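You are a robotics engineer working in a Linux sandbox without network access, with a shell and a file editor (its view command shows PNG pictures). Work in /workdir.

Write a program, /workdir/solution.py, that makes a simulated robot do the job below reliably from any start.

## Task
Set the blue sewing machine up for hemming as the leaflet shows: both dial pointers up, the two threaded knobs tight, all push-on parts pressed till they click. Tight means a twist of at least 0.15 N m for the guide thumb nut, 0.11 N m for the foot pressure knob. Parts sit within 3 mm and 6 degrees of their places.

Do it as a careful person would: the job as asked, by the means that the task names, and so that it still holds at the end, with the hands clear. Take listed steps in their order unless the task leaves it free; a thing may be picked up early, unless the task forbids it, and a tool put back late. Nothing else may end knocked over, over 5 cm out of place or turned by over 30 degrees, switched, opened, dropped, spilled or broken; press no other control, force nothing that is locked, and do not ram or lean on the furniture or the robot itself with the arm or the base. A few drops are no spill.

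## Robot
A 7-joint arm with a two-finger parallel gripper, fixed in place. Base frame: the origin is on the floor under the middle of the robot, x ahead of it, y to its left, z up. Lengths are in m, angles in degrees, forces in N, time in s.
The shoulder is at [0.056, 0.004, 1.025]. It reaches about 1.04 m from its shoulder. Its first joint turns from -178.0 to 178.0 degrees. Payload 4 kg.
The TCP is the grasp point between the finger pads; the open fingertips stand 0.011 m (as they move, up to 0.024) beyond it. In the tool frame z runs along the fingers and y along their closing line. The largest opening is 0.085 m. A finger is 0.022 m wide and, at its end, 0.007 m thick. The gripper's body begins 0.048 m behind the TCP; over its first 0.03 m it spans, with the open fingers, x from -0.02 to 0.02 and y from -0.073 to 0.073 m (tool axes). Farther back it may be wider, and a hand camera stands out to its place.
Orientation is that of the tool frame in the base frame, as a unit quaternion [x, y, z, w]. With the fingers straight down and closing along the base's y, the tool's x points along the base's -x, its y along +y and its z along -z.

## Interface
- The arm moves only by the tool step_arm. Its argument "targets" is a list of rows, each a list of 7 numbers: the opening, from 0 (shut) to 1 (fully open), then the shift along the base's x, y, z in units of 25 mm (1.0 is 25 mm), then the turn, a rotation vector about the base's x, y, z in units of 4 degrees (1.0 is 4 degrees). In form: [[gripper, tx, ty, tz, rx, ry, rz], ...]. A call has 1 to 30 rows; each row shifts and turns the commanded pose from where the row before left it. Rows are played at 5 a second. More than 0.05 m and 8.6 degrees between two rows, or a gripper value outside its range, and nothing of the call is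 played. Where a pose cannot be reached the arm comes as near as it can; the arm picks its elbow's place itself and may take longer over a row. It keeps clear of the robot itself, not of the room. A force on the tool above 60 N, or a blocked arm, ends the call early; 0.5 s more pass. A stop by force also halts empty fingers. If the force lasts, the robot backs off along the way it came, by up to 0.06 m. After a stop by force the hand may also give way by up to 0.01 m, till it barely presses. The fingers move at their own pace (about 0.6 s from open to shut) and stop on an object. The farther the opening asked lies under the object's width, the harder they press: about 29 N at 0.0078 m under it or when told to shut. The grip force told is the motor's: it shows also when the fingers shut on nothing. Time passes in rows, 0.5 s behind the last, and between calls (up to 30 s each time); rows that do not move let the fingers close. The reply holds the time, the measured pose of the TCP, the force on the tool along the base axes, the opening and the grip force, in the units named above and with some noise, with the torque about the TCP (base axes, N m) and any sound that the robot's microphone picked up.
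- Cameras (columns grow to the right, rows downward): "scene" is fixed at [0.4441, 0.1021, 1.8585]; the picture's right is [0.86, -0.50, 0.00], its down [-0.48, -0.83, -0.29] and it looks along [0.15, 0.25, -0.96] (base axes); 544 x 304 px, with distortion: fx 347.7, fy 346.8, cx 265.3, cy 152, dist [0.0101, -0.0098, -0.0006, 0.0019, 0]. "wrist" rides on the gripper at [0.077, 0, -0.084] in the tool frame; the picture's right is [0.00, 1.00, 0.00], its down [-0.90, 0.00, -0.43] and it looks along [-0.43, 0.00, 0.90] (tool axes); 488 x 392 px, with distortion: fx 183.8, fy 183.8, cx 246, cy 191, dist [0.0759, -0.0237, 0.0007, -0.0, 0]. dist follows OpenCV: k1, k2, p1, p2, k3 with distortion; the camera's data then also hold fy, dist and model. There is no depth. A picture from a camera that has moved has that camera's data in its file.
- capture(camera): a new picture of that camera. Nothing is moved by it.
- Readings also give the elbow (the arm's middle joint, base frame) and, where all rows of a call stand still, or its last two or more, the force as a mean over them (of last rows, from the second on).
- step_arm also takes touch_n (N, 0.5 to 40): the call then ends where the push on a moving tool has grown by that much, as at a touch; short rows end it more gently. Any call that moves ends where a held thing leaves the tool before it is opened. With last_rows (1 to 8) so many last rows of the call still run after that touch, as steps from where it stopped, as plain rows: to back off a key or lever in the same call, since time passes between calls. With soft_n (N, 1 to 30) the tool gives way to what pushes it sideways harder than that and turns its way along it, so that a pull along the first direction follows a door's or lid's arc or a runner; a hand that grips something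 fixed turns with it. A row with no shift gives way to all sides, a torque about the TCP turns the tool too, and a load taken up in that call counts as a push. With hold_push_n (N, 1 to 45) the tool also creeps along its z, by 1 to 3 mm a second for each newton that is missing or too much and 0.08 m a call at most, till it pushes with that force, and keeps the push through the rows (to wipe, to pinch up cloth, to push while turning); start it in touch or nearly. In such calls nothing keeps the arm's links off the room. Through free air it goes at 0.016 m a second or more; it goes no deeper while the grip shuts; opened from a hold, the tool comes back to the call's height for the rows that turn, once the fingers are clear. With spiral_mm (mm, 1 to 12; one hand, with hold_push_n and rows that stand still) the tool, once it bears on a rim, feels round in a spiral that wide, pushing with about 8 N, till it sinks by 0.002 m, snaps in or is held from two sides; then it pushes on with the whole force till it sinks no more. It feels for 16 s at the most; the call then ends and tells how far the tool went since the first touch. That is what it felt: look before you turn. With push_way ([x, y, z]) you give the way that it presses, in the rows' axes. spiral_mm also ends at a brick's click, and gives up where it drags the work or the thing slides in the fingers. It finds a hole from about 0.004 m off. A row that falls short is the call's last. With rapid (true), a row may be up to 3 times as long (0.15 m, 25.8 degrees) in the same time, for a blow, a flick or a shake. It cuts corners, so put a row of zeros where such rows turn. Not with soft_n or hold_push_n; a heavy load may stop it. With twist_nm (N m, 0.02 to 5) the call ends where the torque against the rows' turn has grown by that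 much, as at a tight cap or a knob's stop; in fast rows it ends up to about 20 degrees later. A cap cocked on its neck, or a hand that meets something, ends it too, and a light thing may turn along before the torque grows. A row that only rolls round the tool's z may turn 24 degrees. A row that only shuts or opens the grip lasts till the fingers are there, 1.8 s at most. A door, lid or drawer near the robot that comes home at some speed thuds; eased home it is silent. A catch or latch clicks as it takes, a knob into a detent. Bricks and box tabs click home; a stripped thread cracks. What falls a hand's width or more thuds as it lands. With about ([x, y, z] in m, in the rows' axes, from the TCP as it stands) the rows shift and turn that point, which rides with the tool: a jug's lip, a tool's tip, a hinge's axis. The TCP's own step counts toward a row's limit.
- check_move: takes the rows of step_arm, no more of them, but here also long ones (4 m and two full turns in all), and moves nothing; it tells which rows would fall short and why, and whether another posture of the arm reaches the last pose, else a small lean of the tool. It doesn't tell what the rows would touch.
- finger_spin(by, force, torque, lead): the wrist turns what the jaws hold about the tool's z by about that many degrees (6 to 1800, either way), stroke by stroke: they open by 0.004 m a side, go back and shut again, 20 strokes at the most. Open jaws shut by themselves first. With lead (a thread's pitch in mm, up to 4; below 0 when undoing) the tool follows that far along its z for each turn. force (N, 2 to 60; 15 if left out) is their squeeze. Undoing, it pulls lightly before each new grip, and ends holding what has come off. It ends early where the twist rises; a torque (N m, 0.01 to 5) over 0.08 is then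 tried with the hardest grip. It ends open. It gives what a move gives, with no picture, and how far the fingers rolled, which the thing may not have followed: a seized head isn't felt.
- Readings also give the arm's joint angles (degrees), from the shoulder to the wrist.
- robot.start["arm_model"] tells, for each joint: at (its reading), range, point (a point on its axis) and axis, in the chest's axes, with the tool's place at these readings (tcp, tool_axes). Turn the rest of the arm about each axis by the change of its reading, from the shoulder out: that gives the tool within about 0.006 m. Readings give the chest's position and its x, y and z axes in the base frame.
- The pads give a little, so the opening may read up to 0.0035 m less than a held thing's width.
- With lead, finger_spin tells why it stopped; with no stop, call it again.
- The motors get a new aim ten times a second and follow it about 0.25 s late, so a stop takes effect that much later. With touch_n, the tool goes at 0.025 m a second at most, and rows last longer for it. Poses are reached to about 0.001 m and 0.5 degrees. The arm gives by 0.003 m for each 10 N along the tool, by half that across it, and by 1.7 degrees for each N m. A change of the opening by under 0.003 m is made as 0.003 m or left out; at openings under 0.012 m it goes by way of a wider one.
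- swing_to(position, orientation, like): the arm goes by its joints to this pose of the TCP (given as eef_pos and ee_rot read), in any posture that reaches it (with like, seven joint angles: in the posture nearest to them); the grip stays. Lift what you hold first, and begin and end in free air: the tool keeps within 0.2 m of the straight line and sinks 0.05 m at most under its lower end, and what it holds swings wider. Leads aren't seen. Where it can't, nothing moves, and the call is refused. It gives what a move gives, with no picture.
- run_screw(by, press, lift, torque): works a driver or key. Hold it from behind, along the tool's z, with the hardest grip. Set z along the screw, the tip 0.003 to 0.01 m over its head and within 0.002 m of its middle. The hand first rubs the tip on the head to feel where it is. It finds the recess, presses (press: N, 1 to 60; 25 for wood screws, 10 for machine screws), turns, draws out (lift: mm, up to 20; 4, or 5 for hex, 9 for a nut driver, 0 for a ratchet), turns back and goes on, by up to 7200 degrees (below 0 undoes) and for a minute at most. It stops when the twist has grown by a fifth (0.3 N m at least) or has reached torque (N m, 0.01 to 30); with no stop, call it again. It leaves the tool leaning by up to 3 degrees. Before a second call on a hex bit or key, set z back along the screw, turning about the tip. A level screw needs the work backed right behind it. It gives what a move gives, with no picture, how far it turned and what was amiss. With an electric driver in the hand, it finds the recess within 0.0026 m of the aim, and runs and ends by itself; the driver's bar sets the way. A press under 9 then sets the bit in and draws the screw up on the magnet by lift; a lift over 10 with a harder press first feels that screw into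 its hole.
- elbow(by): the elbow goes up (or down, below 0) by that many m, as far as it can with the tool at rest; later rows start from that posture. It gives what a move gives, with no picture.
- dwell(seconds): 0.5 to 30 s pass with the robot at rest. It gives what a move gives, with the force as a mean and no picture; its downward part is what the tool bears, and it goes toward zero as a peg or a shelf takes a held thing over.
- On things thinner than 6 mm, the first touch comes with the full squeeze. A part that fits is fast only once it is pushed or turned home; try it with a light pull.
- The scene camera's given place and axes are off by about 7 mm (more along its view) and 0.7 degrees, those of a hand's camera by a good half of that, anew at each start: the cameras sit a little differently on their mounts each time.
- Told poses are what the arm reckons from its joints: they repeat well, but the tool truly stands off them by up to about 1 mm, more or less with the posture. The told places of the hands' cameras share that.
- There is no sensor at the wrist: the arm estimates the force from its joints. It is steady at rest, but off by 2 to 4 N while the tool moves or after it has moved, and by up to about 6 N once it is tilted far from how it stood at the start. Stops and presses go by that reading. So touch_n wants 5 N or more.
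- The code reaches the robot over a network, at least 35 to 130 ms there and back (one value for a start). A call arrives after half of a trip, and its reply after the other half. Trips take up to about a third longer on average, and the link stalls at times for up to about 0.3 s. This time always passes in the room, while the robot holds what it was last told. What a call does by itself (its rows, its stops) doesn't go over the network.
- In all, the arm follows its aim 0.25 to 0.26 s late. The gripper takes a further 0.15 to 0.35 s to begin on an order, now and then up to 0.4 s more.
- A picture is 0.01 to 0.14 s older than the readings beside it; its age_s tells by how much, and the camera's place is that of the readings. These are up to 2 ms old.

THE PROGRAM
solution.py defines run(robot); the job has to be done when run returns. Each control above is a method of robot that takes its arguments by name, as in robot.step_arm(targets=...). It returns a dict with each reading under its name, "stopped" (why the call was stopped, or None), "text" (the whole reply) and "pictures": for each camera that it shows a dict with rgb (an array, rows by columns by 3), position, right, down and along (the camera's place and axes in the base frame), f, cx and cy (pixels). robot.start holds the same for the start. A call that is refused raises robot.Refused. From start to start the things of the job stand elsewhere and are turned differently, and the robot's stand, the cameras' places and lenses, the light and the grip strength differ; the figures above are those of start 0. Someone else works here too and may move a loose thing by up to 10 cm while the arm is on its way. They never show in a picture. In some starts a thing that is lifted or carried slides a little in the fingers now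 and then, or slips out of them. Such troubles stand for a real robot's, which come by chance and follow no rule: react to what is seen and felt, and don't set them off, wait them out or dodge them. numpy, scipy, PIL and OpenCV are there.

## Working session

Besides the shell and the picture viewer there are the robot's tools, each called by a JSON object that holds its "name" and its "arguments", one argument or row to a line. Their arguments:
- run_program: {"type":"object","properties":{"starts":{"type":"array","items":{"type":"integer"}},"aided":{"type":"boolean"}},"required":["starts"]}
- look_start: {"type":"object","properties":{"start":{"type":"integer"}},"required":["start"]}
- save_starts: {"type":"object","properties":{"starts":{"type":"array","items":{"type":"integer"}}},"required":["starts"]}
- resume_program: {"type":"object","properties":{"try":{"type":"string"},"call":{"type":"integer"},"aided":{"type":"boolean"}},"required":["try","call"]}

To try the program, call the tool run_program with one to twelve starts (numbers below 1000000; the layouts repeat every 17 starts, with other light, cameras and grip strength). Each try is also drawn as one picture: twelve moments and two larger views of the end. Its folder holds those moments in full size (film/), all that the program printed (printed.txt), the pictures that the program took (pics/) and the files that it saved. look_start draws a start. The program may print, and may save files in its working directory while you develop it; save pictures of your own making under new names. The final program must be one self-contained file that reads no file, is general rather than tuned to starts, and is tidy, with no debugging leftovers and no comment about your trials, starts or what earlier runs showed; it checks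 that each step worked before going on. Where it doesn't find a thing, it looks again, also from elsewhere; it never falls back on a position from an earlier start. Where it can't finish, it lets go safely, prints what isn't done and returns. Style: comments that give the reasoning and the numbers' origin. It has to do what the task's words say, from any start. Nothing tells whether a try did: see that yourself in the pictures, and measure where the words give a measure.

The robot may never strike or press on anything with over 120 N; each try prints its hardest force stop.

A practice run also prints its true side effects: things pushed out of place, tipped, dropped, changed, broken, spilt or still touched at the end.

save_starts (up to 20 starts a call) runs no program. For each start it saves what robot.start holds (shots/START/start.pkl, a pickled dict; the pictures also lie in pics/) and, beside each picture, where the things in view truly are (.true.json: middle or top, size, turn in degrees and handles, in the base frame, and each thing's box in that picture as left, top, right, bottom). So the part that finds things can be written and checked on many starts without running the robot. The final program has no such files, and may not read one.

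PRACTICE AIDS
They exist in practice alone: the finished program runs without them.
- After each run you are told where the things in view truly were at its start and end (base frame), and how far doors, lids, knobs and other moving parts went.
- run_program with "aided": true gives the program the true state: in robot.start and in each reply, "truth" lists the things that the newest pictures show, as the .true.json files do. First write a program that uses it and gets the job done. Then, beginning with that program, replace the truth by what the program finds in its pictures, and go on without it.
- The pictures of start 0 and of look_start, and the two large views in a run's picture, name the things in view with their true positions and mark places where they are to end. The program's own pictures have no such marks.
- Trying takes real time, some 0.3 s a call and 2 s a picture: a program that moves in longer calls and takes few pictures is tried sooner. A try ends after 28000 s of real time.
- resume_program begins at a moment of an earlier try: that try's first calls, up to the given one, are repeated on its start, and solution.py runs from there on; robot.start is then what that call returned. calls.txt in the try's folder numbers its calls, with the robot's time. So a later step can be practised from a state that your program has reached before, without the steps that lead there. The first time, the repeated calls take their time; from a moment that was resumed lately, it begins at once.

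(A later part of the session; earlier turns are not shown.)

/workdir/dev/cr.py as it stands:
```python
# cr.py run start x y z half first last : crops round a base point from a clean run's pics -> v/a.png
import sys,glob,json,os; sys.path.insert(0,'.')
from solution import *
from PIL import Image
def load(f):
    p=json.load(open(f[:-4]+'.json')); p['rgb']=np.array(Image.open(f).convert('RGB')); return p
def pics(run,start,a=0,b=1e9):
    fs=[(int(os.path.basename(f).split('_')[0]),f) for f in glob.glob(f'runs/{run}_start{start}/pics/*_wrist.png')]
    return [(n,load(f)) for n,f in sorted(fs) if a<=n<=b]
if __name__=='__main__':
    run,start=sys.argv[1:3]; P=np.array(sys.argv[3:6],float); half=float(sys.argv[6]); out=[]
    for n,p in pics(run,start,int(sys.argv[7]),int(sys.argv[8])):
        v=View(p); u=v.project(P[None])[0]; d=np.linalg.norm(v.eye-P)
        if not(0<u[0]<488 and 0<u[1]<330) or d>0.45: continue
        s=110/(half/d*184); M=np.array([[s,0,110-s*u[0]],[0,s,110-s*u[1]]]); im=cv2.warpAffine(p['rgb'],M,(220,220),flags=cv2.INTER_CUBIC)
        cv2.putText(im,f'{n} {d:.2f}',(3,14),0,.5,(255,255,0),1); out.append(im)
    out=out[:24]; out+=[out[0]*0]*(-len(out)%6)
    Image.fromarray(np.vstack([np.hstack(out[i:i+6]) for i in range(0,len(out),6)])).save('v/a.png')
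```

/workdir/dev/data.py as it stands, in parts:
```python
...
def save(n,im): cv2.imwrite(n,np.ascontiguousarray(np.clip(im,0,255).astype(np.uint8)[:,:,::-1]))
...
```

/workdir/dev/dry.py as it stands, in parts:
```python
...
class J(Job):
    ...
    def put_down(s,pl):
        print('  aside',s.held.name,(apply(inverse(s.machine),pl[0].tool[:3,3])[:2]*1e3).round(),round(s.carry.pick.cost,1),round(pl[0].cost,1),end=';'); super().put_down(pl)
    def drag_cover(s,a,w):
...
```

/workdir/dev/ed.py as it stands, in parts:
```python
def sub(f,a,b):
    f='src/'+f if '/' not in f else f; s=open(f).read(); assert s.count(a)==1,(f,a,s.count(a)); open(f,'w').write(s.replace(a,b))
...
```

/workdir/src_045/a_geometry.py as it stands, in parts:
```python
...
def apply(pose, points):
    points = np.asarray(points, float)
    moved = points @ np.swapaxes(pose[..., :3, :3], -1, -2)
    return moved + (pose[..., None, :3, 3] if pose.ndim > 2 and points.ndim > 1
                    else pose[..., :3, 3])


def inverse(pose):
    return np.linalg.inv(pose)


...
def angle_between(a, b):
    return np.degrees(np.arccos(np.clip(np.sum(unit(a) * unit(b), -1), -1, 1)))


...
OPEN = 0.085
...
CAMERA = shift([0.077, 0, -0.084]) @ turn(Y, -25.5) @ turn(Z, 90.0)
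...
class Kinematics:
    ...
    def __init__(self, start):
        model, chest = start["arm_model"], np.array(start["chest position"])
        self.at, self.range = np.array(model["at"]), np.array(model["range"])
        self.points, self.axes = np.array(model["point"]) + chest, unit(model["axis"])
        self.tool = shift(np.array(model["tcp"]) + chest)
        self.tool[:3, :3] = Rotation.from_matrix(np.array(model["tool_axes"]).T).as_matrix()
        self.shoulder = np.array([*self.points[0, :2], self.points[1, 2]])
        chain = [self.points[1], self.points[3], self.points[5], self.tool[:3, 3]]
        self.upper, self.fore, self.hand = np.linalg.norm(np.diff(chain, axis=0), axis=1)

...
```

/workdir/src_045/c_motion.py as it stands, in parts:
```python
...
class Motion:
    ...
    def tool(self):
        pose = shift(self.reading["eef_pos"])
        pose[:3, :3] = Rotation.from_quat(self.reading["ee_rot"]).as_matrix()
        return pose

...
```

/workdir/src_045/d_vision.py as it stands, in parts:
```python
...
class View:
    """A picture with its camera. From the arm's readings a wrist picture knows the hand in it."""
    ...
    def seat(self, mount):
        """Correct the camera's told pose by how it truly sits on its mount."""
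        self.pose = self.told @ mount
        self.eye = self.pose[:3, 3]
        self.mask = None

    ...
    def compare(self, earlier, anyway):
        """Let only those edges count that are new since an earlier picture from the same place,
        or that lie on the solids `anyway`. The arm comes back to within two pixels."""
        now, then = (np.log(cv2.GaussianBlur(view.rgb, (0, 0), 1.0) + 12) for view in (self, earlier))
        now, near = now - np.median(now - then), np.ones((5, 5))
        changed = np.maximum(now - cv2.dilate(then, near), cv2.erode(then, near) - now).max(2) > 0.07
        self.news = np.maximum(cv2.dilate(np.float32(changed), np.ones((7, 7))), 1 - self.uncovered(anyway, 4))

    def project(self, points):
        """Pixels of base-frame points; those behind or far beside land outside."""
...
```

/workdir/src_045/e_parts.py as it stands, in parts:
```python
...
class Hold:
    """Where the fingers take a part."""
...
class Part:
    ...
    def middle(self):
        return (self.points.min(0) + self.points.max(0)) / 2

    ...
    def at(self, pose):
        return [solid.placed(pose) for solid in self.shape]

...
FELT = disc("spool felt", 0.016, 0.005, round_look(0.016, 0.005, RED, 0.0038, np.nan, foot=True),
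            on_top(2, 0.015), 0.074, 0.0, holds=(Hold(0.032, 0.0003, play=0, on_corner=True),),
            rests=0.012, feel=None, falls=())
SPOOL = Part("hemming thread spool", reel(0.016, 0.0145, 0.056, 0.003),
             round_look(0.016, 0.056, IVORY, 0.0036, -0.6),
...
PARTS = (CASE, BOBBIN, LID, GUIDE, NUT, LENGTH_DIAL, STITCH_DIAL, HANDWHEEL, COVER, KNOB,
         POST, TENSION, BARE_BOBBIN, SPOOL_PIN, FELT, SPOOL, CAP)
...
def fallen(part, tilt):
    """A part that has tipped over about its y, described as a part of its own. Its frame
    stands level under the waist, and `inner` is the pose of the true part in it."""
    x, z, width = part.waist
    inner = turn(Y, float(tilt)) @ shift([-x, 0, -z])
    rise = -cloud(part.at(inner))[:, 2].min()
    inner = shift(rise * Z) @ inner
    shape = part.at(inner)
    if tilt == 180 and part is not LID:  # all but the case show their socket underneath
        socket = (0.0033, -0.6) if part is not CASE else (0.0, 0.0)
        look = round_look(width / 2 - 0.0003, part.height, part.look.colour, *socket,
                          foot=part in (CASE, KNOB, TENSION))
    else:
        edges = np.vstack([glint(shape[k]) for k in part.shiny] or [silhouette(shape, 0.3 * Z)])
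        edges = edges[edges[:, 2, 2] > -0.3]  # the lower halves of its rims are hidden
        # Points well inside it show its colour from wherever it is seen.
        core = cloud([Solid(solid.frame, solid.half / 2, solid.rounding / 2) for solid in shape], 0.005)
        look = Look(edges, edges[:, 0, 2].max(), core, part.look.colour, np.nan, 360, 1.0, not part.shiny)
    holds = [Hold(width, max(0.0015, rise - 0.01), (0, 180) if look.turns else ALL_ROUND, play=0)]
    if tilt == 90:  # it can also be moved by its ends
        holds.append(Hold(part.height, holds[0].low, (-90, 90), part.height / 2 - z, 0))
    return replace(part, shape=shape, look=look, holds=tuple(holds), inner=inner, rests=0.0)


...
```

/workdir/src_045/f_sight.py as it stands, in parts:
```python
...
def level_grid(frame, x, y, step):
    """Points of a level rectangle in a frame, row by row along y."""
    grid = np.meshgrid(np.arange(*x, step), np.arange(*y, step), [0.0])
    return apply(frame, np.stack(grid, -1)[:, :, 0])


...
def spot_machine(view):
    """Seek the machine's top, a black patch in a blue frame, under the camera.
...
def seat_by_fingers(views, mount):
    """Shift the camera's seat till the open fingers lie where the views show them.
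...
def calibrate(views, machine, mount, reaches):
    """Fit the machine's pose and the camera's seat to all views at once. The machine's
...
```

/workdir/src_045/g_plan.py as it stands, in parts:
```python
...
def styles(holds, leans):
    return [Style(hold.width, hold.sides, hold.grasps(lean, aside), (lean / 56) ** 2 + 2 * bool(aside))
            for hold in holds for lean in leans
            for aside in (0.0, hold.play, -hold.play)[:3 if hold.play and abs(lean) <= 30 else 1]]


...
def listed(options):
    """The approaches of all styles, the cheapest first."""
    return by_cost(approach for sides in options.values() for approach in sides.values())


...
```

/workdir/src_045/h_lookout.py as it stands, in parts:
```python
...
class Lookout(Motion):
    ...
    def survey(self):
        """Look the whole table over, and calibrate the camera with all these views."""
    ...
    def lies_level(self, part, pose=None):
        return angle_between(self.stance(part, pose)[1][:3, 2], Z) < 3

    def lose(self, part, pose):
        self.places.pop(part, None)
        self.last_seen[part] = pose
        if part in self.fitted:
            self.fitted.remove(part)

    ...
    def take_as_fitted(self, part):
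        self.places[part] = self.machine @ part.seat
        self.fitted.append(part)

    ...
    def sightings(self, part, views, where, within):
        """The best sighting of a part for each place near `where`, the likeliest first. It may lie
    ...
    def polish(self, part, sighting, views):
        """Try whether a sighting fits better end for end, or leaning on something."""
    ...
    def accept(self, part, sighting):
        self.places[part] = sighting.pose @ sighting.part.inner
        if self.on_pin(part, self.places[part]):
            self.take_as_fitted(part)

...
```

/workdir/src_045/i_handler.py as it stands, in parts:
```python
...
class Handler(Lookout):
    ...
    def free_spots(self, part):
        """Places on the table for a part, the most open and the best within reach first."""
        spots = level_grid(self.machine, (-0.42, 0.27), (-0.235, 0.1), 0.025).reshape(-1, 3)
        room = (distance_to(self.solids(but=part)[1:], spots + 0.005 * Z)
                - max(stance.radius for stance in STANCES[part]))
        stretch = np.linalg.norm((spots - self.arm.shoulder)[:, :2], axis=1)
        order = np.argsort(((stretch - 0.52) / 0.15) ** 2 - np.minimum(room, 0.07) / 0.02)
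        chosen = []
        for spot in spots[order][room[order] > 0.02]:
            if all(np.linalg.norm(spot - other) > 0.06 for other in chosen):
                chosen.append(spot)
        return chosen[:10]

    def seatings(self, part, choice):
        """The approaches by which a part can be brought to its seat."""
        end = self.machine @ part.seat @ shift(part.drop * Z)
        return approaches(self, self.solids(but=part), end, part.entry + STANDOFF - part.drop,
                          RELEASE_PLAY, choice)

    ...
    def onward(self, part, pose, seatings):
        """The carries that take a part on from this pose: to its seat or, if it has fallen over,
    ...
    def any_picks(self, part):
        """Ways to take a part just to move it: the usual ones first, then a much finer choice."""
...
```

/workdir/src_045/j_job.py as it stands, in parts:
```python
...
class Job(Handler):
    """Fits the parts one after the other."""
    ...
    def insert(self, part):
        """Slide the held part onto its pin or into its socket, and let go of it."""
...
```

View /workdir/v/a.png

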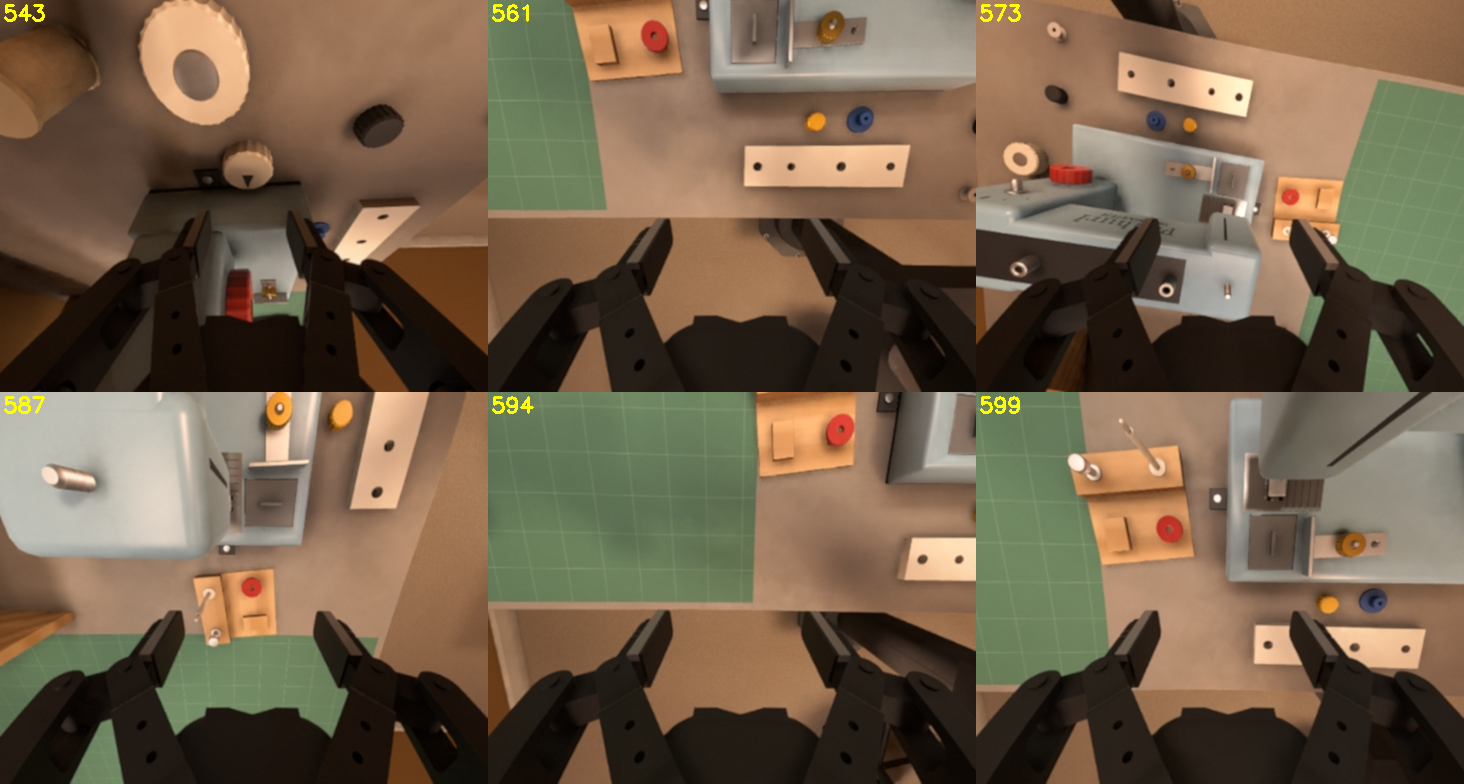

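```bash
cd /workdir && sed -n 488,506p runs/045_start1011/calls.txt | tr '\n' ';'; python3 - <<'EOF'
import sys; sys.path.insert(0,'dev')
from cr import *
rows=[]
for st,P in ((1002,(0.486,0.065,0.768)),(1006,(0.584,0.001,0.746)),(1009,(0.339,-0.036,0.749)),(1010,(0.84,0.257,0.747))):
    P=np.array(P); out=[]; ps=pics('045',st,120)
    k=[i for i,(n,p) in enumerate(ps) if np.linalg.norm(np.array(p['position'])-P)<0.2]
    print(st,[ps[i][0] for i in k])
    for n,p in ps[k[0] if st!=1002 else k[-2]:]:
        v=View(p); u=v.project(P[None])[0]; d=np.linalg.norm(v.eye-P)
        if not(0<u[0]<488 and 0<u[1]<300) or d>0.45: continue
        s=110/(0.12/d*184); M=np.array([[s,0,110-s*u[0]],[0,s,110-s*u[1]]]); im=cv2.warpAffine(p['rgb'],M,(220,220),flags=cv2.INTER_CUBIC)
        cv2.drawMarker(im,(110,110),(0,255,0),0,6); cv2.putText(im,f'{st} {n} {d:.2f}',(3,14),0,.5,(255,255,0),1); out.append(im)
    out=(out+[out[0]*0]*6)[:6]; rows.append(np.hstack(out))
Image.fromarray(np.vstack(rows)).save('v/a.png')
EOF
```

```text
488 856.0 s step_arm;489 857.1 s step_arm;490 858.2 s dwell;491 858.3 s capture;492 860.5 s step_arm;493 861.3 s step_arm;494 862.7 s step_arm;495 864.4 s step_arm;496 867.1 s step_arm;497 869.3 s step_arm;498 870.9 s swing_to;499 872.8 s swing_to;500 874.6 s swing_to;501 876.5 s swing_to;502 877.8 s step_arm;503 880.0 s swing_to;504 881.9 s swing_to;505 882.7 s step_arm;506 883.4 s step_arm;1002 [548, 584, 1039, 1088, 1115]
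1006 [518, 742, 776, 829, 1094, 1121, 1284]
1009 [550, 684, 725]
1010 [1049, 1090]
```

View /workdir/v/a.png

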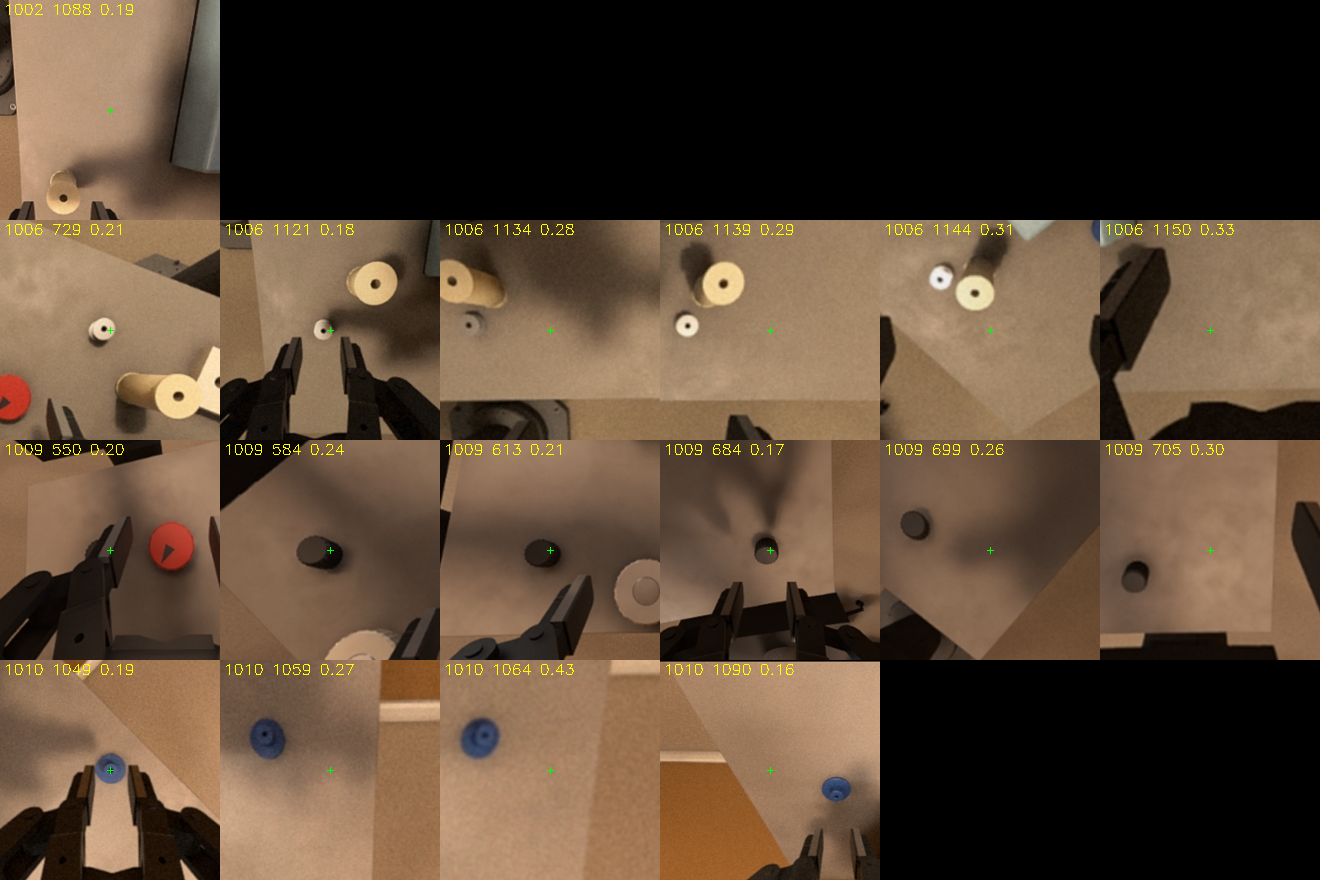

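```bash
cd /workdir && export OMP_NUM_THREADS=1 OPENBLAS_NUM_THREADS=1 && cat src/c_motion.py; (time python3 dev/dry.py 25) 2>&1 | tail -8; tail -12 dev/dry.py
```

```text
# ------------------------------------------------------------------- motion

ROOMY = 0.022  # swing_to strays from the joints' straight line, so it needs this much room


def high_posture(bearing, roll):
    """The hand high over the table's near edge, where it can swing and turn freely."""
    return np.array([bearing, 12, 0, 72, 0, 85, roll])


class Motion:
    """Moves the arm among known solids and keeps its latest readings."""

    def __init__(self, robot):
        self.robot = robot
        self.reading = robot.start
        self.arm = Kinematics(robot.start)
        self.opening = OPEN  # the opening that is asked for
        self.load = []  # solids of the held part, in the tool frame
        self.dead_ends = []  # tool poses at which something has gone wrong

    @property
    def tool(self):
        pose = shift(self.reading["eef_pos"])
        pose[:3, :3] = Rotation.from_quat(self.reading["ee_rot"]).as_matrix()
        return pose

    @property
    def joints(self):
        return np.array(self.reading["joint angles"])

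    @property
    def gap(self):
        return self.reading["finger_gap"]

    @property
    def force(self):
        return np.array(self.reading["wrist_force"])

    @property
    def hand_points(self):
        """The hand with what it holds, in the tool frame."""
        return cloud(fingers(self.gap) + hand_body(self.gap) + self.load, 0.014)

    def call(self, control, **arguments):
        self.reading = getattr(self.robot, control)(**arguments)
        return self.reading["stopped"]

    def play(self, rows, **options):
        """Play rows of (shift in m, rotation vector in degrees); tells why they stopped."""
        targets = [[self.opening / OPEN, *map(float, row[:3] / 0.025), *map(float, row[3:] / 4)]
                   for row in rows]
        for first in range(0, len(targets), 30):
            stopped = self.call("step_arm", targets=targets[first:first + 30], **options)
            if stopped:
                return stopped
        return None

    def rest(self, rows=1, **options):
        return self.play(np.zeros((rows, 6)), **options)

    def grip(self, opening):
        opening = float(np.clip(opening, 0, OPEN))
        if opening != self.opening:
            self.opening = opening
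            self.rest()

    def follow(self, poses, begin=None, **options):
        """Go through the poses, one a row. Rows count from the commanded pose, which has to be
        given as `begin` where a load has pushed the tool off it."""
        poses = np.array([self.tool if begin is None else begin, *poses])
        spins = Rotation.from_matrix(poses[1:, :3, :3] @ np.swapaxes(poses[:-1, :3, :3], 1, 2))
        rows = np.hstack([np.diff(poses[:, :3, 3], axis=0), spins.as_rotvec(degrees=True)])
        return self.play(rows, **options)

    def straight(self, target, stride=0.02, **options):
        """Go to a pose in a straight line, `stride` m a row."""
        tool = self.tool
        spin = Rotation.from_matrix(target[:3, :3] @ tool[:3, :3].T).as_rotvec(degrees=True)
        way = np.r_[target[:3, 3] - tool[:3, 3], spin]
        count = int(max(np.linalg.norm(way[:3]) / stride, np.linalg.norm(spin) / 8)) + 1
        return self.play(np.tile(way / count, (count, 1)), **options)

    def warily(self, target, limit):
        """A straight move that ends at a touch of about `limit` N; easing a push is no touch."""
        return self.straight(target, touch_n=min(40.0, limit + float(np.linalg.norm(self.force))))

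    def reach(self, target, within=0.0004, tries=2, **options):
        """A straight move through free air that has to arrive."""
        for _ in range(tries):
            if apart(self.tool, target) > within and self.straight(target, **options):
                raise Trouble("the hand met something on its way")
        if apart(self.tool, target) > within + 0.003:
            raise Trouble("the hand fell short of its pose")

    def clearance(self, solids, q, points):
        tools = self.arm.forward(q)[0]
        return np.minimum(distance_to(solids, apply(tools, points)).min(1),
                          self.arm.link_clearance(solids, q))

    def rate(self, solids, ways):
        """The best posture and its cost for each way (n x k poses, joined by straight moves)."""
        q, cost = self.arm.postures(ways.reshape(-1, 4, 4))
        q, cost = q.reshape(*ways.shape[:2], -1, 7), cost.reshape(*ways.shape[:2], -1).max(1)
        cost[np.ptp(q, axis=1).max(-1) > 100] = np.inf  # a joint would pass through its end
        for _ in range(4):
            best = cost.argmin(1)
            chosen = q[np.arange(len(q)), :, best]
            room = self.arm.link_clearance(solids, chosen.reshape(-1, 7)).reshape(len(q), -1).min(1)
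            costs = np.where(room > 0.006, cost.min(1), np.inf)
            cost[room <= 0.006, best[room <= 0.006]] = np.inf
        return chosen[:, 0], costs

    def straight_ways_out(self, q):
        """Chains of postures that lead up, and back along the hand, while the arm reaches."""
        tool = self.arm.forward(q[None])[0][0]
        for way, count in ((Z, 7), (unit(Z - 2 * tool[:3, 2]), 4)):
            chain = [q]
            for step in range(1, count + 1):
                chain.append(self.arm.refine(chain[-1][None], (shift(0.05 * step * way) @ tool)[None])[0])
            yield [posture for posture in chain[1:] if posture[3] > 12]

    def winding_ways_out(self, solids, q, points):
        """Chains of small joint moves, each the best of many for height and room."""
        chance = np.random.default_rng(0)
        for liking in (1.5, 4.0):
            chain, room = [q], self.clearance(solids, q[None], points)[0]
            while len(chain) < 30 and self.arm.forward(chain[-1][None])[0][0, 2, 3] < TABLE + 0.36:
                moves = chance.normal(size=(60, 7)) * [0.6, 1, 1, 2, 2, 2, 4] * np.clip(room / 0.007, 1, 3)
                tries = np.clip(chain[-1] + moves, self.arm.range[:, 0] + 5, self.arm.range[:, 1] - 5)
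                tries[:, 3] = np.maximum(tries[:, 3], 14)
                rooms = self.clearance(solids, tries, points)
                worth = self.arm.forward(tries)[0][:, 2, 3] + liking * np.minimum(rooms, 0.03)
                for best in np.argsort(-worth)[:10]:
                    between = np.linspace(chain[-1], tries[best], 5)[1:]
                    if self.clearance(solids, between, points).min() > min(room - 0.0005, 0.005):
                        chain, room = chain + [tries[best]], rooms[best]
                        break
                else:
                    break
            yield chain[1:]

    def route(self, solids, begin, goal, points):
        """Legs (posture, posture, roomy) that lead from one posture to another by joint moves
        on which the tool's points stay clear, or None. Narrow places are left in short steps."""
        chains = []
        for ways_out in (self.straight_ways_out, lambda q: self.winding_ways_out(solids, q, points)):
            chains += [(end, chain) for end, q in enumerate((begin, goal)) for chain in ways_out(q)]
            legs = self.shortest(solids, [begin, goal], chains, points)
            if legs:
                return legs
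        return None

    def junctions(self, ends):
        """Postures in free air by which the arm may go from one end to the other."""
        return [high_posture(heading(tool[:3, 3] - self.arm.shoulder), end[6])
                for tool in self.arm.forward(ends)[0] for end in ends]

    def toll(self, q):
        """By how much more than its length a way through these postures counts."""
        return np.zeros(len(q))

    def shortest(self, solids, nodes, chains, points):
        """The shortest free way between two postures, over the chains and the junctions."""
        steps = set()
        for last, chain in chains:
            for posture in chain:
                steps |= {(last, len(nodes)), (len(nodes), last)}
                last, nodes = len(nodes), nodes + [posture]
        nodes = np.vstack(nodes + self.junctions(np.array(nodes[:2])))
        length = np.linalg.norm((nodes[:, None] - nodes) * [1, 1, 1, 1, 0.6, 0.6, 0.4], axis=2) + 15
        room = self.clearance(solids, nodes, points)
        # A quick look a third of the way from either end rules most legs out.
        thirds = ((2 * nodes[:, None] + nodes) / 3).reshape(-1, 7)
        tolls = self.toll(thirds).reshape(length.shape)
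        fare = length * (1 + (tolls + tolls.T) / 2)
        price = fare + 150 * (np.minimum.outer(room, room) < ROOMY)
        blocked = self.clearance(solids, thirds, points[::len(points) // 25]).reshape(price.shape) < 0.01
        price[blocked | blocked.T] = np.inf
        for leg in steps:
            price[leg] = fare[leg] * (1 - 10 / length[leg])
        roomy = {}
        while True:
            total, before = dijkstra(price, indices=0, return_predecessors=True)
            if not np.isfinite(total[1]):
                return None
            path = [1]
            while path[0]:
                path.insert(0, before[path[0]])
            legs = list(zip(path, path[1:]))
            unchecked = [leg for leg in legs if leg not in roomy]
            if not unchecked:
                return [(nodes[a], nodes[b], roomy[a, b]) for a, b in legs]
            a, b = unchecked[0]
            q = np.linspace(nodes[a], nodes[b], int(length[a, b] / 2.5) + 3)
            rooms = self.clearance(solids, q[::3], points[::5])
            if rooms.min() > 0.01 or (a, b) in steps:
                rooms = self.clearance(solids, q, points)
            roomy[a, b] = rooms.min() >= ROOMY and (a, b) not in steps
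            if (a, b) in steps:
                needed = min(0.002, room[a] - 0.002 if a < 2 else 1, room[b] - 0.002 if b < 2 else 1)
            else:
                needed = 0.01
                price[a, b] = fare[a, b] + (0 if roomy[a, b] else 150)
            if rooms.min() < needed:
                price[a, b] = price[b, a] = np.inf

    def travel(self, solids, target, posture):
        """Go to a pose in the given posture. False, with nothing moved, if there is no way."""
        goal = self.arm.refine(posture[None], target[None])[0]
        legs, pending = self.route(solids, self.joints, goal, self.hand_points), []
        if legs is None:
            return False
        for a, b, roomy in legs:
            # With a load, swing_to may go a way of its own; short swings keep it near the planned one.
            stops = np.linspace(a, b, int(np.abs(b - a).max() / 35) + 2)
            for begin, end in zip(stops, stops[1:]):
                if roomy:
                    self.glide(pending)
                    pending = []
                if not (roomy and self.swing(end)):
                    pending.append((begin, end))
        self.glide(pending)
        self.reach(target)
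        return True

    def swing(self, q):
        """Go to a posture by the joints; False if the robot's own planner declines."""
        pose = self.arm.forward(q[None])[0][0]
        try:
            stopped = self.call("swing_to", position=pose[:3, 3].tolist(), like=q.tolist(),
                                orientation=Rotation.from_matrix(pose[:3, :3]).as_quat().tolist())
        except self.robot.Refused:
            return False
        if stopped:
            raise Trouble("the arm met something on its way")
        return True

    def glide(self, moves):
        """Lead the tool, row by row, along the way that these joint moves would take it."""
        poses = []
        for a, b in moves:
            fine = self.arm.forward(np.linspace(a, b, 21))[0]
            steps = np.linalg.norm(np.diff(fine[:, :3, 3], axis=0), axis=1) / 0.026
            spins = Rotation.from_matrix(fine[1:, :3, :3] @ np.swapaxes(fine[:-1, :3, :3], 1, 2))
            count = int(20 * max(steps.max(), np.degrees(spins.magnitude().max()) / 7)) + 1
            if not poses:
                self.reach(fine[0], within=0.004)
            poses.extend(self.arm.forward(np.linspace(a, b, count + 1)[1:])[0])
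        if poses and self.follow(poses):
            raise Trouble("the hand met something on its way")
25  aside hem guide [-358. -235.] 0.0 0.0;  stroke 12/36/2.1;  aside stitch dial [-270. -231.] 1.2 0.2;  stroke 12/0/0.8;The machine is set up.
 => 17 717 466 cpu 89

real	1m29.955s
user	1m26.392s
sys	0m3.532s
    cv2.line(im,top((-.55,-.3)),top((.45,-.3)),(0,0,0),2)
    for k,P in PATHS:
        col=(255,0,0) if k<5 else (0,150,0) if k<8 else (0,0,255)
        for p,q in zip(P,P[1:]): cv2.line(im,top(p),top(q),col,1); cv2.line(im,fr(p),fr(q),col,1)
    cv2.imwrite('v/a.png',im[:,:,::-1])
if __name__=='__main__':
  for n in map(int,sys.argv[1:]):
    d,L=world(n); f=Fake(n); j=J(f); f.job=j; j.machine=L.machine; j.places=L.places; t=time.time(); print(n,end='')
    try: j.run()
    except SystemError: pass
    print(' =>',len(j.fitted),round(f.t),f.n,'cpu',round(time.time()-t),flush=True)
  plot()
```

View /workdir/v/a.png

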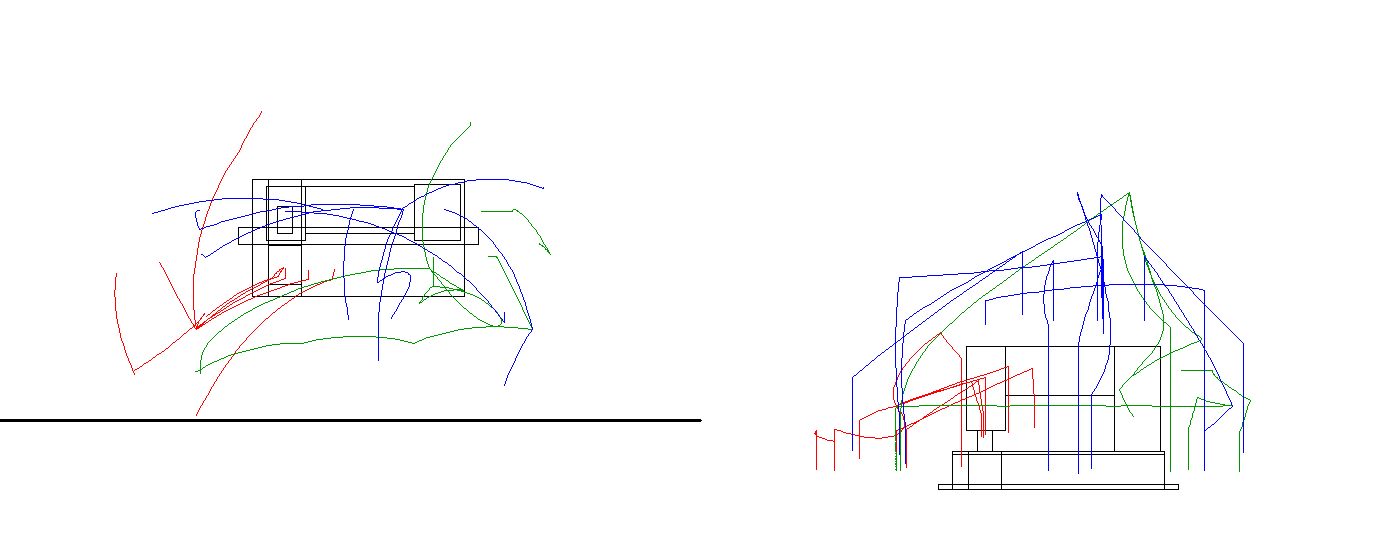

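```bash
cd /workdir && export OMP_NUM_THREADS=1 OPENBLAS_NUM_THREADS=1 && cat dev/sl.py; ls runs | cut -d_ -f1 | uniq -c | tail -14; timeout 500 python3 dev/sl.py 034 040 041 043 2>&1 | tail -50
```

```text
# sl.py runs : natural slips: where it left the hand, where it was found
import sys; sys.path.insert(0,'dev')
from lg import *
for f in sorted(sum((glob.glob(f'runs/{r}_start*/log.pkl') for r in sys.argv[1:]),[])):
    d=pickle.load(open(f,'rb')); Mi=inverse(d['machine']) if d['machine'] is not None else None
    for i,l in enumerate(d['lines']):
        if 'slipped' in l:
            t=float(l.split()[0]); name=[k for k in byname if k in l][0]
            c=[c for c in d['calls'] if c['t']<t-0.6 and c['part']==name][-1]
            acc=next((x for x in d['lines'][i:] if 'ACCEPT '+name in x),'')
            later=[x.split(name)[1].strip()[:28] for x in d['lines'][i+1:] if 'TROUBLE '+name in x]
            print(f[5:8],f[14:-8],name[-10:],c['stack'][2:],c['c'][:2],(apply(Mi,c['tool'][:3,3])*1e3).round().astype(int),'->',re.sub(r'[\[\]\(\) ]|array','',acc.split('truth')[-1]),later[:2])
      5 029
      1 030
      5 031
     12 032
      6 033
     12 034
     12 035
      6 039
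     12 040
      1 041
      1 042
     12 043
      8 044
     12 045
034 35 und bobbin insert/travel sw [-128 -195  116] ->  []
034 35 read spool make_way/put_down/travel sw [ 161 -164  117] ->  ['something lies where it was ', 'something lies where it was ']
034 40 top cover pick st [ -58 -220   78] ->  []
034 40 spool pin insert/travel sw [-273 -102  132] ->  []
034 40 read spool insert/travel st [166 156 158] ->  []
034 41 bbin cover insert/travel sw [-142 -111  205] ->  ['the hand cannot get at it', 'the hand cannot get at it']
034 41 spool cap insert/travel sw [256 177 135] ->  []
034 43  handwheel pick st [192   6  82] ->  []
034 43 spool pin insert/travel sw [-44 -51 339] ->  ['the fingers did not get hold']
040 63 spool cap insert/travel sw [128 161 141] -> None []
043 78 read spool make_way/put_down/travel st [  9 137 171] -> 29,164,17,90 ['the hand cannot get at it', 'the hand cannot get at it']
043 80  thumb nut pick st [-241  -69   56] -> -234,-66,5,0 []
043 80  handwheel insert/travel sw [241   1 120] -> 239,5,11,0 []
043 87 top cover pick st [  49 -238   68] -> 21,-238,6,0 []
043 88 read spool insert/travel sw [ 200 -170  120] -> 113,-167,17,90 []
043 90 spool felt insert/travel sw [-236    8  337] -> -232,7,13,30 ['it was not where it had been']
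043 91 hem guide pick st [-411 -130   87] -> -421,-118,8,0 []
043 91 guide post insert/travel sw [-240   44  177] -> -135,66,8,90 ['the hand cannot get at it', 'the hand cannot get at it']
```

```bash
cd /workdir && cat dev/xdrop.py dev/tail.py dev/no.py; cat src/b_model.py
```

```text
class XDrop(Dev):
    """practice only: lets chosen parts go somewhere on their first carry; no screwing"""
    def __init__(s,r):
        super().__init__(r); s.todo=None; s.fuse=None
    def screw(s,p): pass
    def insert(s,p):
        if s.todo is None:
            s.rng=np.random.default_rng(int(abs(s.machine[0,3])*1e6)); w=np.array([WEIGHT.get(q.name,1.) for q in PARTS])
            s.todo=list(s.rng.choice(PARTS,NDROP,replace=False,p=w/w.sum()))
        if p in s.todo: s.todo.remove(p); s.fuse=s.rng.choice([0,1,1,2,2,3,4])
        try: super().insert(p)
        finally: s.fuse=None
    def call(s,control,**a):
        if s.fuse is not None and s.held and 'travel' in s.stack:
            s.fuse-=1
            if s.fuse<0:
                s.fuse=None; P=inverse(s.machine)@s.tool@inverse(s.carry.grasp); s.note('DROP',s.held.name,(P[:3,3]*1e3).round(),round(angle_between(P[:3,2],Z)))
                way=-s.tool[:3,3]+apply(s.machine,[-.05,-.15,0]); way=unit(way*[1,1,0])*0+s.rng.normal(size=3)*[.15,.15,0]+[0,0,.2]; spin=s.rng.normal(size=3)*.25
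                return super().call('step_arm',targets=[[(s.carry.width+.006)/OPEN,*way,*spin]]*4)
        return super().call(control,**a)
NDROP=6; WEIGHT={'thread guide post':5,'bare steel bobbin':5,'hem guide':4,'bobbin cover':3,'spool cap':2,'top cover':.5,'spool felt':.5}
DEV=XDrop

import pickle,re,traceback
np.set_printoptions(suppress=True,linewidth=200,legacy="1.25")
SKIP=True
class Tap:
    def __init__(s,robot,dev): s.r=robot; s.last=None; s.start=robot.start; s.Refused=robot.Refused; s.dev=dev
    def __getattr__(s,c):
        def f(**a):
            d=s.dev
            try: R=getattr(s.r,c)(**a)
            except s.Refused as e: d.note('REFUSED',c,str(e)[:60]); raise
            if c=='capture': s.last=R; return R
            t=[l for l in R['text'].split('\n') if not re.match(r'(time_s|eef_pos|ee_rot|wrist_force|torque|finger_gap|finger_force|joint angles|elbow|joints allow a turn about the tool.s z of|chest \w+|mean force):',l)]
            T=shift(R['eef_pos']); T[:3,:3]=Rotation.from_quat(R['ee_rot']).as_matrix()
            d.calls.append(dict(c=c,opt={k:v for k,v in a.items() if k not in('targets','like','position','orientation')},rows=a.get('targets'),pos=a.get('position'),like=a.get('like'),n=len(a.get('targets',[])),t=R['time_s'],tool=T,F=R['wrist_force'],T=R['torque'],gap=R['finger_gap'],ff=R['finger_force'],text=' '.join(t),stack='/'.join(d.stack),part=d.part and d.part.name,q=np.array(R['joint angles'])))
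            return R
        return f
class Dev(Job):
    def __init__(s,robot):
        super().__init__(Tap(robot,s)); s.log=[]; s.calls=[]; s.stack=['s']; s.part=None; s.lines=[]; s.sights=[]
    def note(s,*a): s.lines.append(f"{s.reading['time_s']:.0f} "+' '.join(map(str,a)))
    def snap(s):
        v=super().snap(); r=s.robot.last
        s.log.append(dict(tag='/'.join(s.stack),part=s.part and s.part.name,pic=r['pictures']['wrist'],reading={k:v for k,v in s.reading.items() if k!='pictures'},truth=r.get('truth'),places={p.name:T for p,T in s.places.items()},held=s.held and s.held.name,grasp=s.held and s.carry.grasp,fitted=[p.name for p in s.fitted]))
        v.index=len(s.log)-1
        return v
    def truth(s,p):
        for e in s.log[::-1][:20]:
            if 'search' not in e['tag']: return None
            t=next((t for t in e['truth'] or [] if t['name']==p.name),None)
            if t: return t
    def fit(s,p):
        s.part=p
        try: super().fit(p)
        except Trouble as t:
            s.note('TROUBLE',p.name,t)
            if SKIP and 'not found' in str(t): print('SKIP',p.name); s.clicked.add(p); return
            raise
        s.stack.append('check'); s.snap(); s.stack.pop()
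    def see_through(s,name,*a):
        r=super().see_through(name,*a)
        if not r: print('FAILED',name); s.clicked|={p for p in PARTS if p.name==name}
        return r or SKIP
    def feel(s,p,t):
        h=super().feel(p,t); s.note('HEIGHT',p.name,round(h*1e3,1)); return h
    def turn_in_hand(s):
        a=super().turn_in_hand(); s.note('TURN',s.held.name,round(a,1)); return a
    def look_again(s,p,e):
        r=super().look_again(p,e)
        if r: s.log[-1]['earlier']=e.index
        return r
    def say(s,b,p):
        P=inverse(s.machine)@b.pose@b.part.inner
        return f"{(apply(inverse(s.machine),b.middle)*1e3).round().astype(int)} t{angle_between(P[:3,2],Z):.0f} s{b.score:.2f}"
    def sightings(s,p,views,where,within):
        r=super().sightings(p,views,where,within)
        s.sights.append(dict(part=p.name,views=[v.index for v in views],where=where,within=within,found=[(b.pose@b.part.inner,b.score) for b in r[:3]],t=s.reading['time_s'],truth=s.truth(p)))
        s.note('SIGHT',p.name,len(views),' | '.join(s.say(b,p) for b in r[:2])); return r
    def accept(s,p,b):
        t=s.truth(p); s.note('ACCEPT',p.name,s.say(b,p),'truth',t and ((apply(inverse(s.machine),t['centre'])*1e3).round().astype(int),t['tilt'])); super().accept(p,b)
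    def move(s,p,o):
        if s.setbacks: s.note('MOVE',p.name)
        super().move(p,o)
def wrap_(name):
    f=getattr(Dev,name)
    def g(s,*a,**k):
        s.stack.append(name)
        try: return f(s,*a,**k)
        finally: s.stack.pop()
    setattr(Dev,name,g)
for n_ in ('pick','insert','press_home','feel','screw','wind','search','look_closer','put_down','drag_cover','make_way','travel','get_clear'): wrap_(n_)
DEV=Dev
def run(robot):
    d=DEV(robot)
    try: d.run()
    except Exception as e: print(d.part and d.part.name,traceback.format_exc()[-500:])
    finally: pickle.dump(dict(log=d.log,calls=d.calls,lines=d.lines,sights=d.sights,first={p.name:T for p,T in d.first_places.items()},machine=d.machine,mount=d.mount,table=d.table,start={k:v for k,v in robot.start.items() if k!='pictures'}),open('log.pkl','wb'))
# no.py run [starts] : notes of each try, short
from lg import *
for f in sorted(glob.glob(f'runs/{sys.argv[1]}_start*/log.pkl')):
    n=f.split('start')[1][:-8]
    if len(sys.argv)>2 and n not in sys.argv[2:]: continue
    d=pickle.load(open(f,'rb')); out=[]; last=None
    for l in d['lines']:
        w=l.split()
        if w[1] in('HEIGHT','TURN'):
            k=' '.join(w[2:-1]); out.append((f"| {k.split()[-1] if k!='wound bobbin' else 'bob'} " if k!=last else '')+w[-1]); last=k
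        elif w[1]!='REFUSED': out.append('\n   '+l[:130]); last=None
    print(n,f"g{np.median([c['ff'] for c in d['calls'] if c['ff']>15]):.0f}",' '.join(out))


# -------------------------------------------------------------- the machine
# Its frame: on the table under the middle of the black patch on top,
# x towards the handwheel, y towards the leaflet.

BED, TOP = 0.055, 0.205
FRONT, RIGHT = -0.0432, 0.108  # the faces of the column
WELL, WELL_RIM = (-0.1425, -0.0785), 0.051
STUD = (-0.0705, -0.081)  # for the hem guide and its nut
KNOB_STUD = (-0.1425, -0.0027)
COVER_HOLES = (-0.092, -0.045, 0.023, 0.088)
DIAL_X, UPPER_SHAFT, LOWER_SHAFT = 0.0755, 0.1655, 0.098

MACHINE = [
    box((-0.189, 0.113), (-0.123, 0.044), (0, WELL_RIM)),  # the bed, and its rim round the recess
    box((-0.189, -0.166), (-0.123, 0.044), (0, BED)),
    box((-0.119, 0.113), (-0.123, 0.044), (0, BED)),
    box((-0.166, -0.119), (-0.123, -0.1063), (0, BED)),
    box((-0.166, -0.119), (-0.0507, 0.044), (0, BED)),
    box((-0.21, 0.134), (-0.05, -0.025), (0, 0.008)),  # the lugs that bolt it down
    box((-0.169, -0.113), (FRONT, 0.034), (0.085, TOP)),  # head
    box((-0.153, -0.132), (-0.034, 0.005), (BED, 0.085)),  # presser foot
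    box((-0.113, 0.042), (-0.034, 0.034), (0.135, TOP)),  # arm
    box((0.042, RIGHT), (FRONT, 0.037), (BED, TOP)),  # column
]
FITTINGS = [
    box((-0.021, -0.003), (0.034, 0.048), (0.166, 0.274)),  # thread hook
    box((RIGHT, 0.131), (-0.009, 0.001), (UPPER_SHAFT - 0.005, UPPER_SHAFT + 0.005)),
    cylinder(0.004, (BED, 0.071), *STUD),
    cylinder(0.004, (TOP, 0.216), *KNOB_STUD),
    *(cylinder(0.006, (TOP, top), x) for x, top in zip(COVER_HOLES, (0.217, 0.225, 0.217, 0.231))),
    *(box((DIAL_X - 0.004, DIAL_X + 0.004), (-0.058, FRONT), (z - 0.004, z + 0.004))
      for z in (UPPER_SHAFT, LOWER_SHAFT)),
]
# The leaflet, its stand and the wall, with 5 mm of play in where they stand.
FURNITURE = [
    box((-0.339, 0.135), (0.214, 0.5), (0.152, 0.171)),
    box((-0.326, -0.3), (0.22, 0.5), (0, 0.155)),
    box((0.096, 0.122), (0.22, 0.5), (0, 0.155)),
    box((-0.32, 0.114), (0, 0.335), (-0.03, 0.008)).placed(shift([0, 0.251, 0.17]) @ turn(X, 54.0)),
    box((-1.0, 1.0), (0.45, 0.8), (0, 1.2)),
]
```

```bash
cd /workdir && export OMP_NUM_THREADS=1 OPENBLAS_NUM_THREADS=1 && python3 - <<'EOF'
import sys
sys.path.insert(0,'dev')
from ed import sub
sub('src/e_parts.py','''            rests=0.012, feel=None, falls=())
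''','''            rests=0.012, feel=None, falls=(90,))
''')
sub('src/e_parts.py','''    if tilt == 90:  # it can also be moved by its ends
        holds.append(Hold(part.height, holds[0].low, (-90, 90), part.height / 2 - z, 0))
''','''    if tilt == 90:  # it can also be moved by its ends, if need be by their upper halves
        holds += [Hold(part.height, low, (-90, 90), part.height / 2 - z, 0)
                  for low in (holds[0].low, rise - 0.003)]
''')
EOF
dev/build.sh; cat > dev/rp.py <<'EOF'
# offline Job from a clean run's pictures
from cr import *
import pickle,time
np.set_printoptions(suppress=True,linewidth=200,legacy="1.25")
class R0:
    class Refused(Exception): pass
def mkview(p,mount=np.eye(4),gap=OPEN):
    v=View(p); tool=v.told@inverse(CAMERA)
    return View(p,{'eef_pos':tool[:3,3],'joint angles':np.zeros(7),'finger_gap':gap},mount)
def job(run,start):
    r=R0(); r.start=pickle.load(open(f'shots/{start%17}/start.pkl','rb')); j=Job(r); ps=pics(run,start)
    v=mkview(ps[1][1]); mount=seat_by_fingers([v],np.eye(4)); sc,pose=spot_machine(v); j.machine,j.mount,_,_=calibrate([v],pose,mount,(6,4,2))
    it=iter([mkview(p,j.mount) for n,p in ps[2:17]]); j.find_machine=lambda:None; j.look_from=lambda *a,**k:[next(it)]
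    j.survey(); return j,ps
EOF
cat > /tmp/t.py <<'EOF'
import sys; sys.path.insert(0,'dev')
from rp import *
j,ps=job('045',1000); print(len(j.places))
for p in PARTS[:PARTS.index(FELT)]: j.take_as_fitted(p)
j.lose(FELT,j.places[FELT]); vs=[]
for n,p in ps:
    if 997<=n<=1016:
        v=mkview(p,j.mount); e=min(j.first_views,key=lambda e:np.abs(e.told-v.told).max()); v.compare(e,FELT.at(j.first_places[FELT])); vs.append(v)
print(len(vs))
for s in j.sightings(FELT,vs,j.last_seen[FELT][:3,3],0.16)[:3]: print(s.middle.round(4),round(s.score,2),angle_between((s.pose@s.part.inner)[:3,2],Z))
s=j.sightings(FELT,vs,j.last_seen[FELT][:3,3],0.16)[0]; s=j.polish(FELT,s,vs); print(s.middle.round(4),round(s.score,2),angle_between((s.pose@s.part.inner)[:3,2],Z))
j.accept(FELT,s); print(j.lies_level(FELT))
se=j.seatings(FELT,styles(FELT.holds[:1],FELT.leans)); o=j.onward(FELT,j.places[FELT],se); print([round(c.cost,1) for c in o]); print([round(a.cost,1) for a in listed(j.any_picks(FELT))])
pickle.dump((j.machine,{p.name:T for p,T in j.places.items()}),open('/tmp/f.pkl','wb'))
EOF
time python3 /tmp/t.py
```

```text
18
4
[ 0.3436 -0.0556  0.7581] 0.29 90.0
[0.349  0.0263 0.7541] 0.0 90.0
[ 0.4345 -0.0652  0.7541] 0.0 90.0
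[ 0.3484 -0.0546  0.7566] 0.43 87.64463320931794
True
[5.5, 5.8, 6.1, 6.4, 6.9]
[0.9, 0.9, 1.0, 1.0, 1.1, 1.4]
real	0m31.205s
user	0m31.247s
sys	0m0.663s
```

```bash
cd /workdir && export OMP_NUM_THREADS=1 OPENBLAS_NUM_THREADS=1 && python3 - <<'EOF'
import sys
sys.path.insert(0,'dev')
from ed import sub
sub('src/i_handler.py','''        """Places on the table for a part, the most open and the best within reach first."""
        spots = level_grid(self.machine, (-0.42, 0.27), (-0.235, 0.1), 0.025).reshape(-1, 3)
''','''        """Places on the table for a part. The first are open, well within reach, far from the
        table's edge and little out of the way to the part's seat."""
        spots = level_grid(self.machine, (-0.42, 0.27), (-0.235, 0.1), 0.025).reshape(-1, 3)
''')
sub('src/i_handler.py','''        order = np.argsort(((stretch - 0.52) / 0.15) ** 2 - np.minimum(room, 0.07) / 0.02)
''','''        ends = (self.held_pose if part is self.held else self.places[part], self.machine @ part.seat)
        way = sum(np.linalg.norm((spots - end[:3, 3])[:, :2], axis=1) for end in ends)
        edge = np.maximum(-0.17 - apply(inverse(self.machine), spots)[:, 1], 0)
        order = np.argsort(((stretch - 0.52) / 0.15) ** 2 - np.minimum(room, 0.07) / 0.02 + way / 0.25 + edge / 0.06)
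''')
sub('dev/dry.py','''print('  aside',s.held.name,''','''print('  aside',s.held.name,(apply(inverse(s.machine),s.origin[:3,3])[:2]*1e3).round(),''')
EOF
dev/build.sh; (python3 dev/dry.py 25 17 18 19 20 21 > /tmp/d1.txt 2>&1 &) ; timeout 570 python3 dev/dry.py 22 23 24 26 27 28 > /tmp/d2.txt 2>&1; cat /tmp/d1.txt /tmp/d2.txt
```

```text
25  aside hem guide [-421.  -97.] [-383. -210.] 0.0 0.0;  stroke 12/36/2.1;  aside stitch dial [143. -66.] [ 255. -131.] 1.2 0.2;  stroke 12/0/0.8;The machine is set up.
 => 17 709 461 cpu 92
17  aside guide thumb nut [-101.   93.] [-270.   65.] 4.9 0.0;  stroke 12/36/2.0;  aside small handwheel [194.  95.] [ 254. -157.] 0.2 0.2;  stroke 12/0/0.8;The machine is set up.
 => 17 824 511 cpu 75
18  stroke 12/36/2.0;  aside small handwheel [190. 129.] [229. -90.] 1.3 0.4;  stroke 12/12/0.7;  aside hemming thread spool [159.  42.] [ 202. -125.] 1.7 1.1;The machine is set up.
 => 17 781 493 cpu 72
19  stroke 12/36/2.0;  stroke 12/12/0.7;The machine is set up.
 => 17 766 479 cpu 68
20  stroke 12/36/2.0;  stroke 12/0/0.8;The machine is set up.
 => 17 748 460 cpu 70
22  stroke 11/24/2.0;  stroke 12/12/0.7;The machine is set up.
 => 17 687 436 cpu 76
23  stroke 12/36/2.4;  stroke 12/0/0.8;The machine is set up.
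 => 17 740 459 cpu 83
24  stroke 12/36/2.0;  drag [ -0. -25.   0.];  stroke 12/12/0.7;The machine is set up.
 => 17 753 474 cpu 65
26  stroke 12/36/2.1;  drag [ -2. -35.   0.];  stroke 12/0/0.8;The machine is set up.
 => 17 669 431 cpu 72
27  aside hem guide [-425. -118.] [-345. -159.] 0.4 0.0;  stroke 12/36/2.2;  stroke 12/12/0.8;  aside hemming thread spool [-20.  98.] [227. -88.] 6.0 2.0;The machine is set up.
 => 17 751 480 cpu 79
28  stroke 12/36/2.0;  stroke 12/0/0.8;The machine is set up.
 => 17 697 445 cpu 62
```

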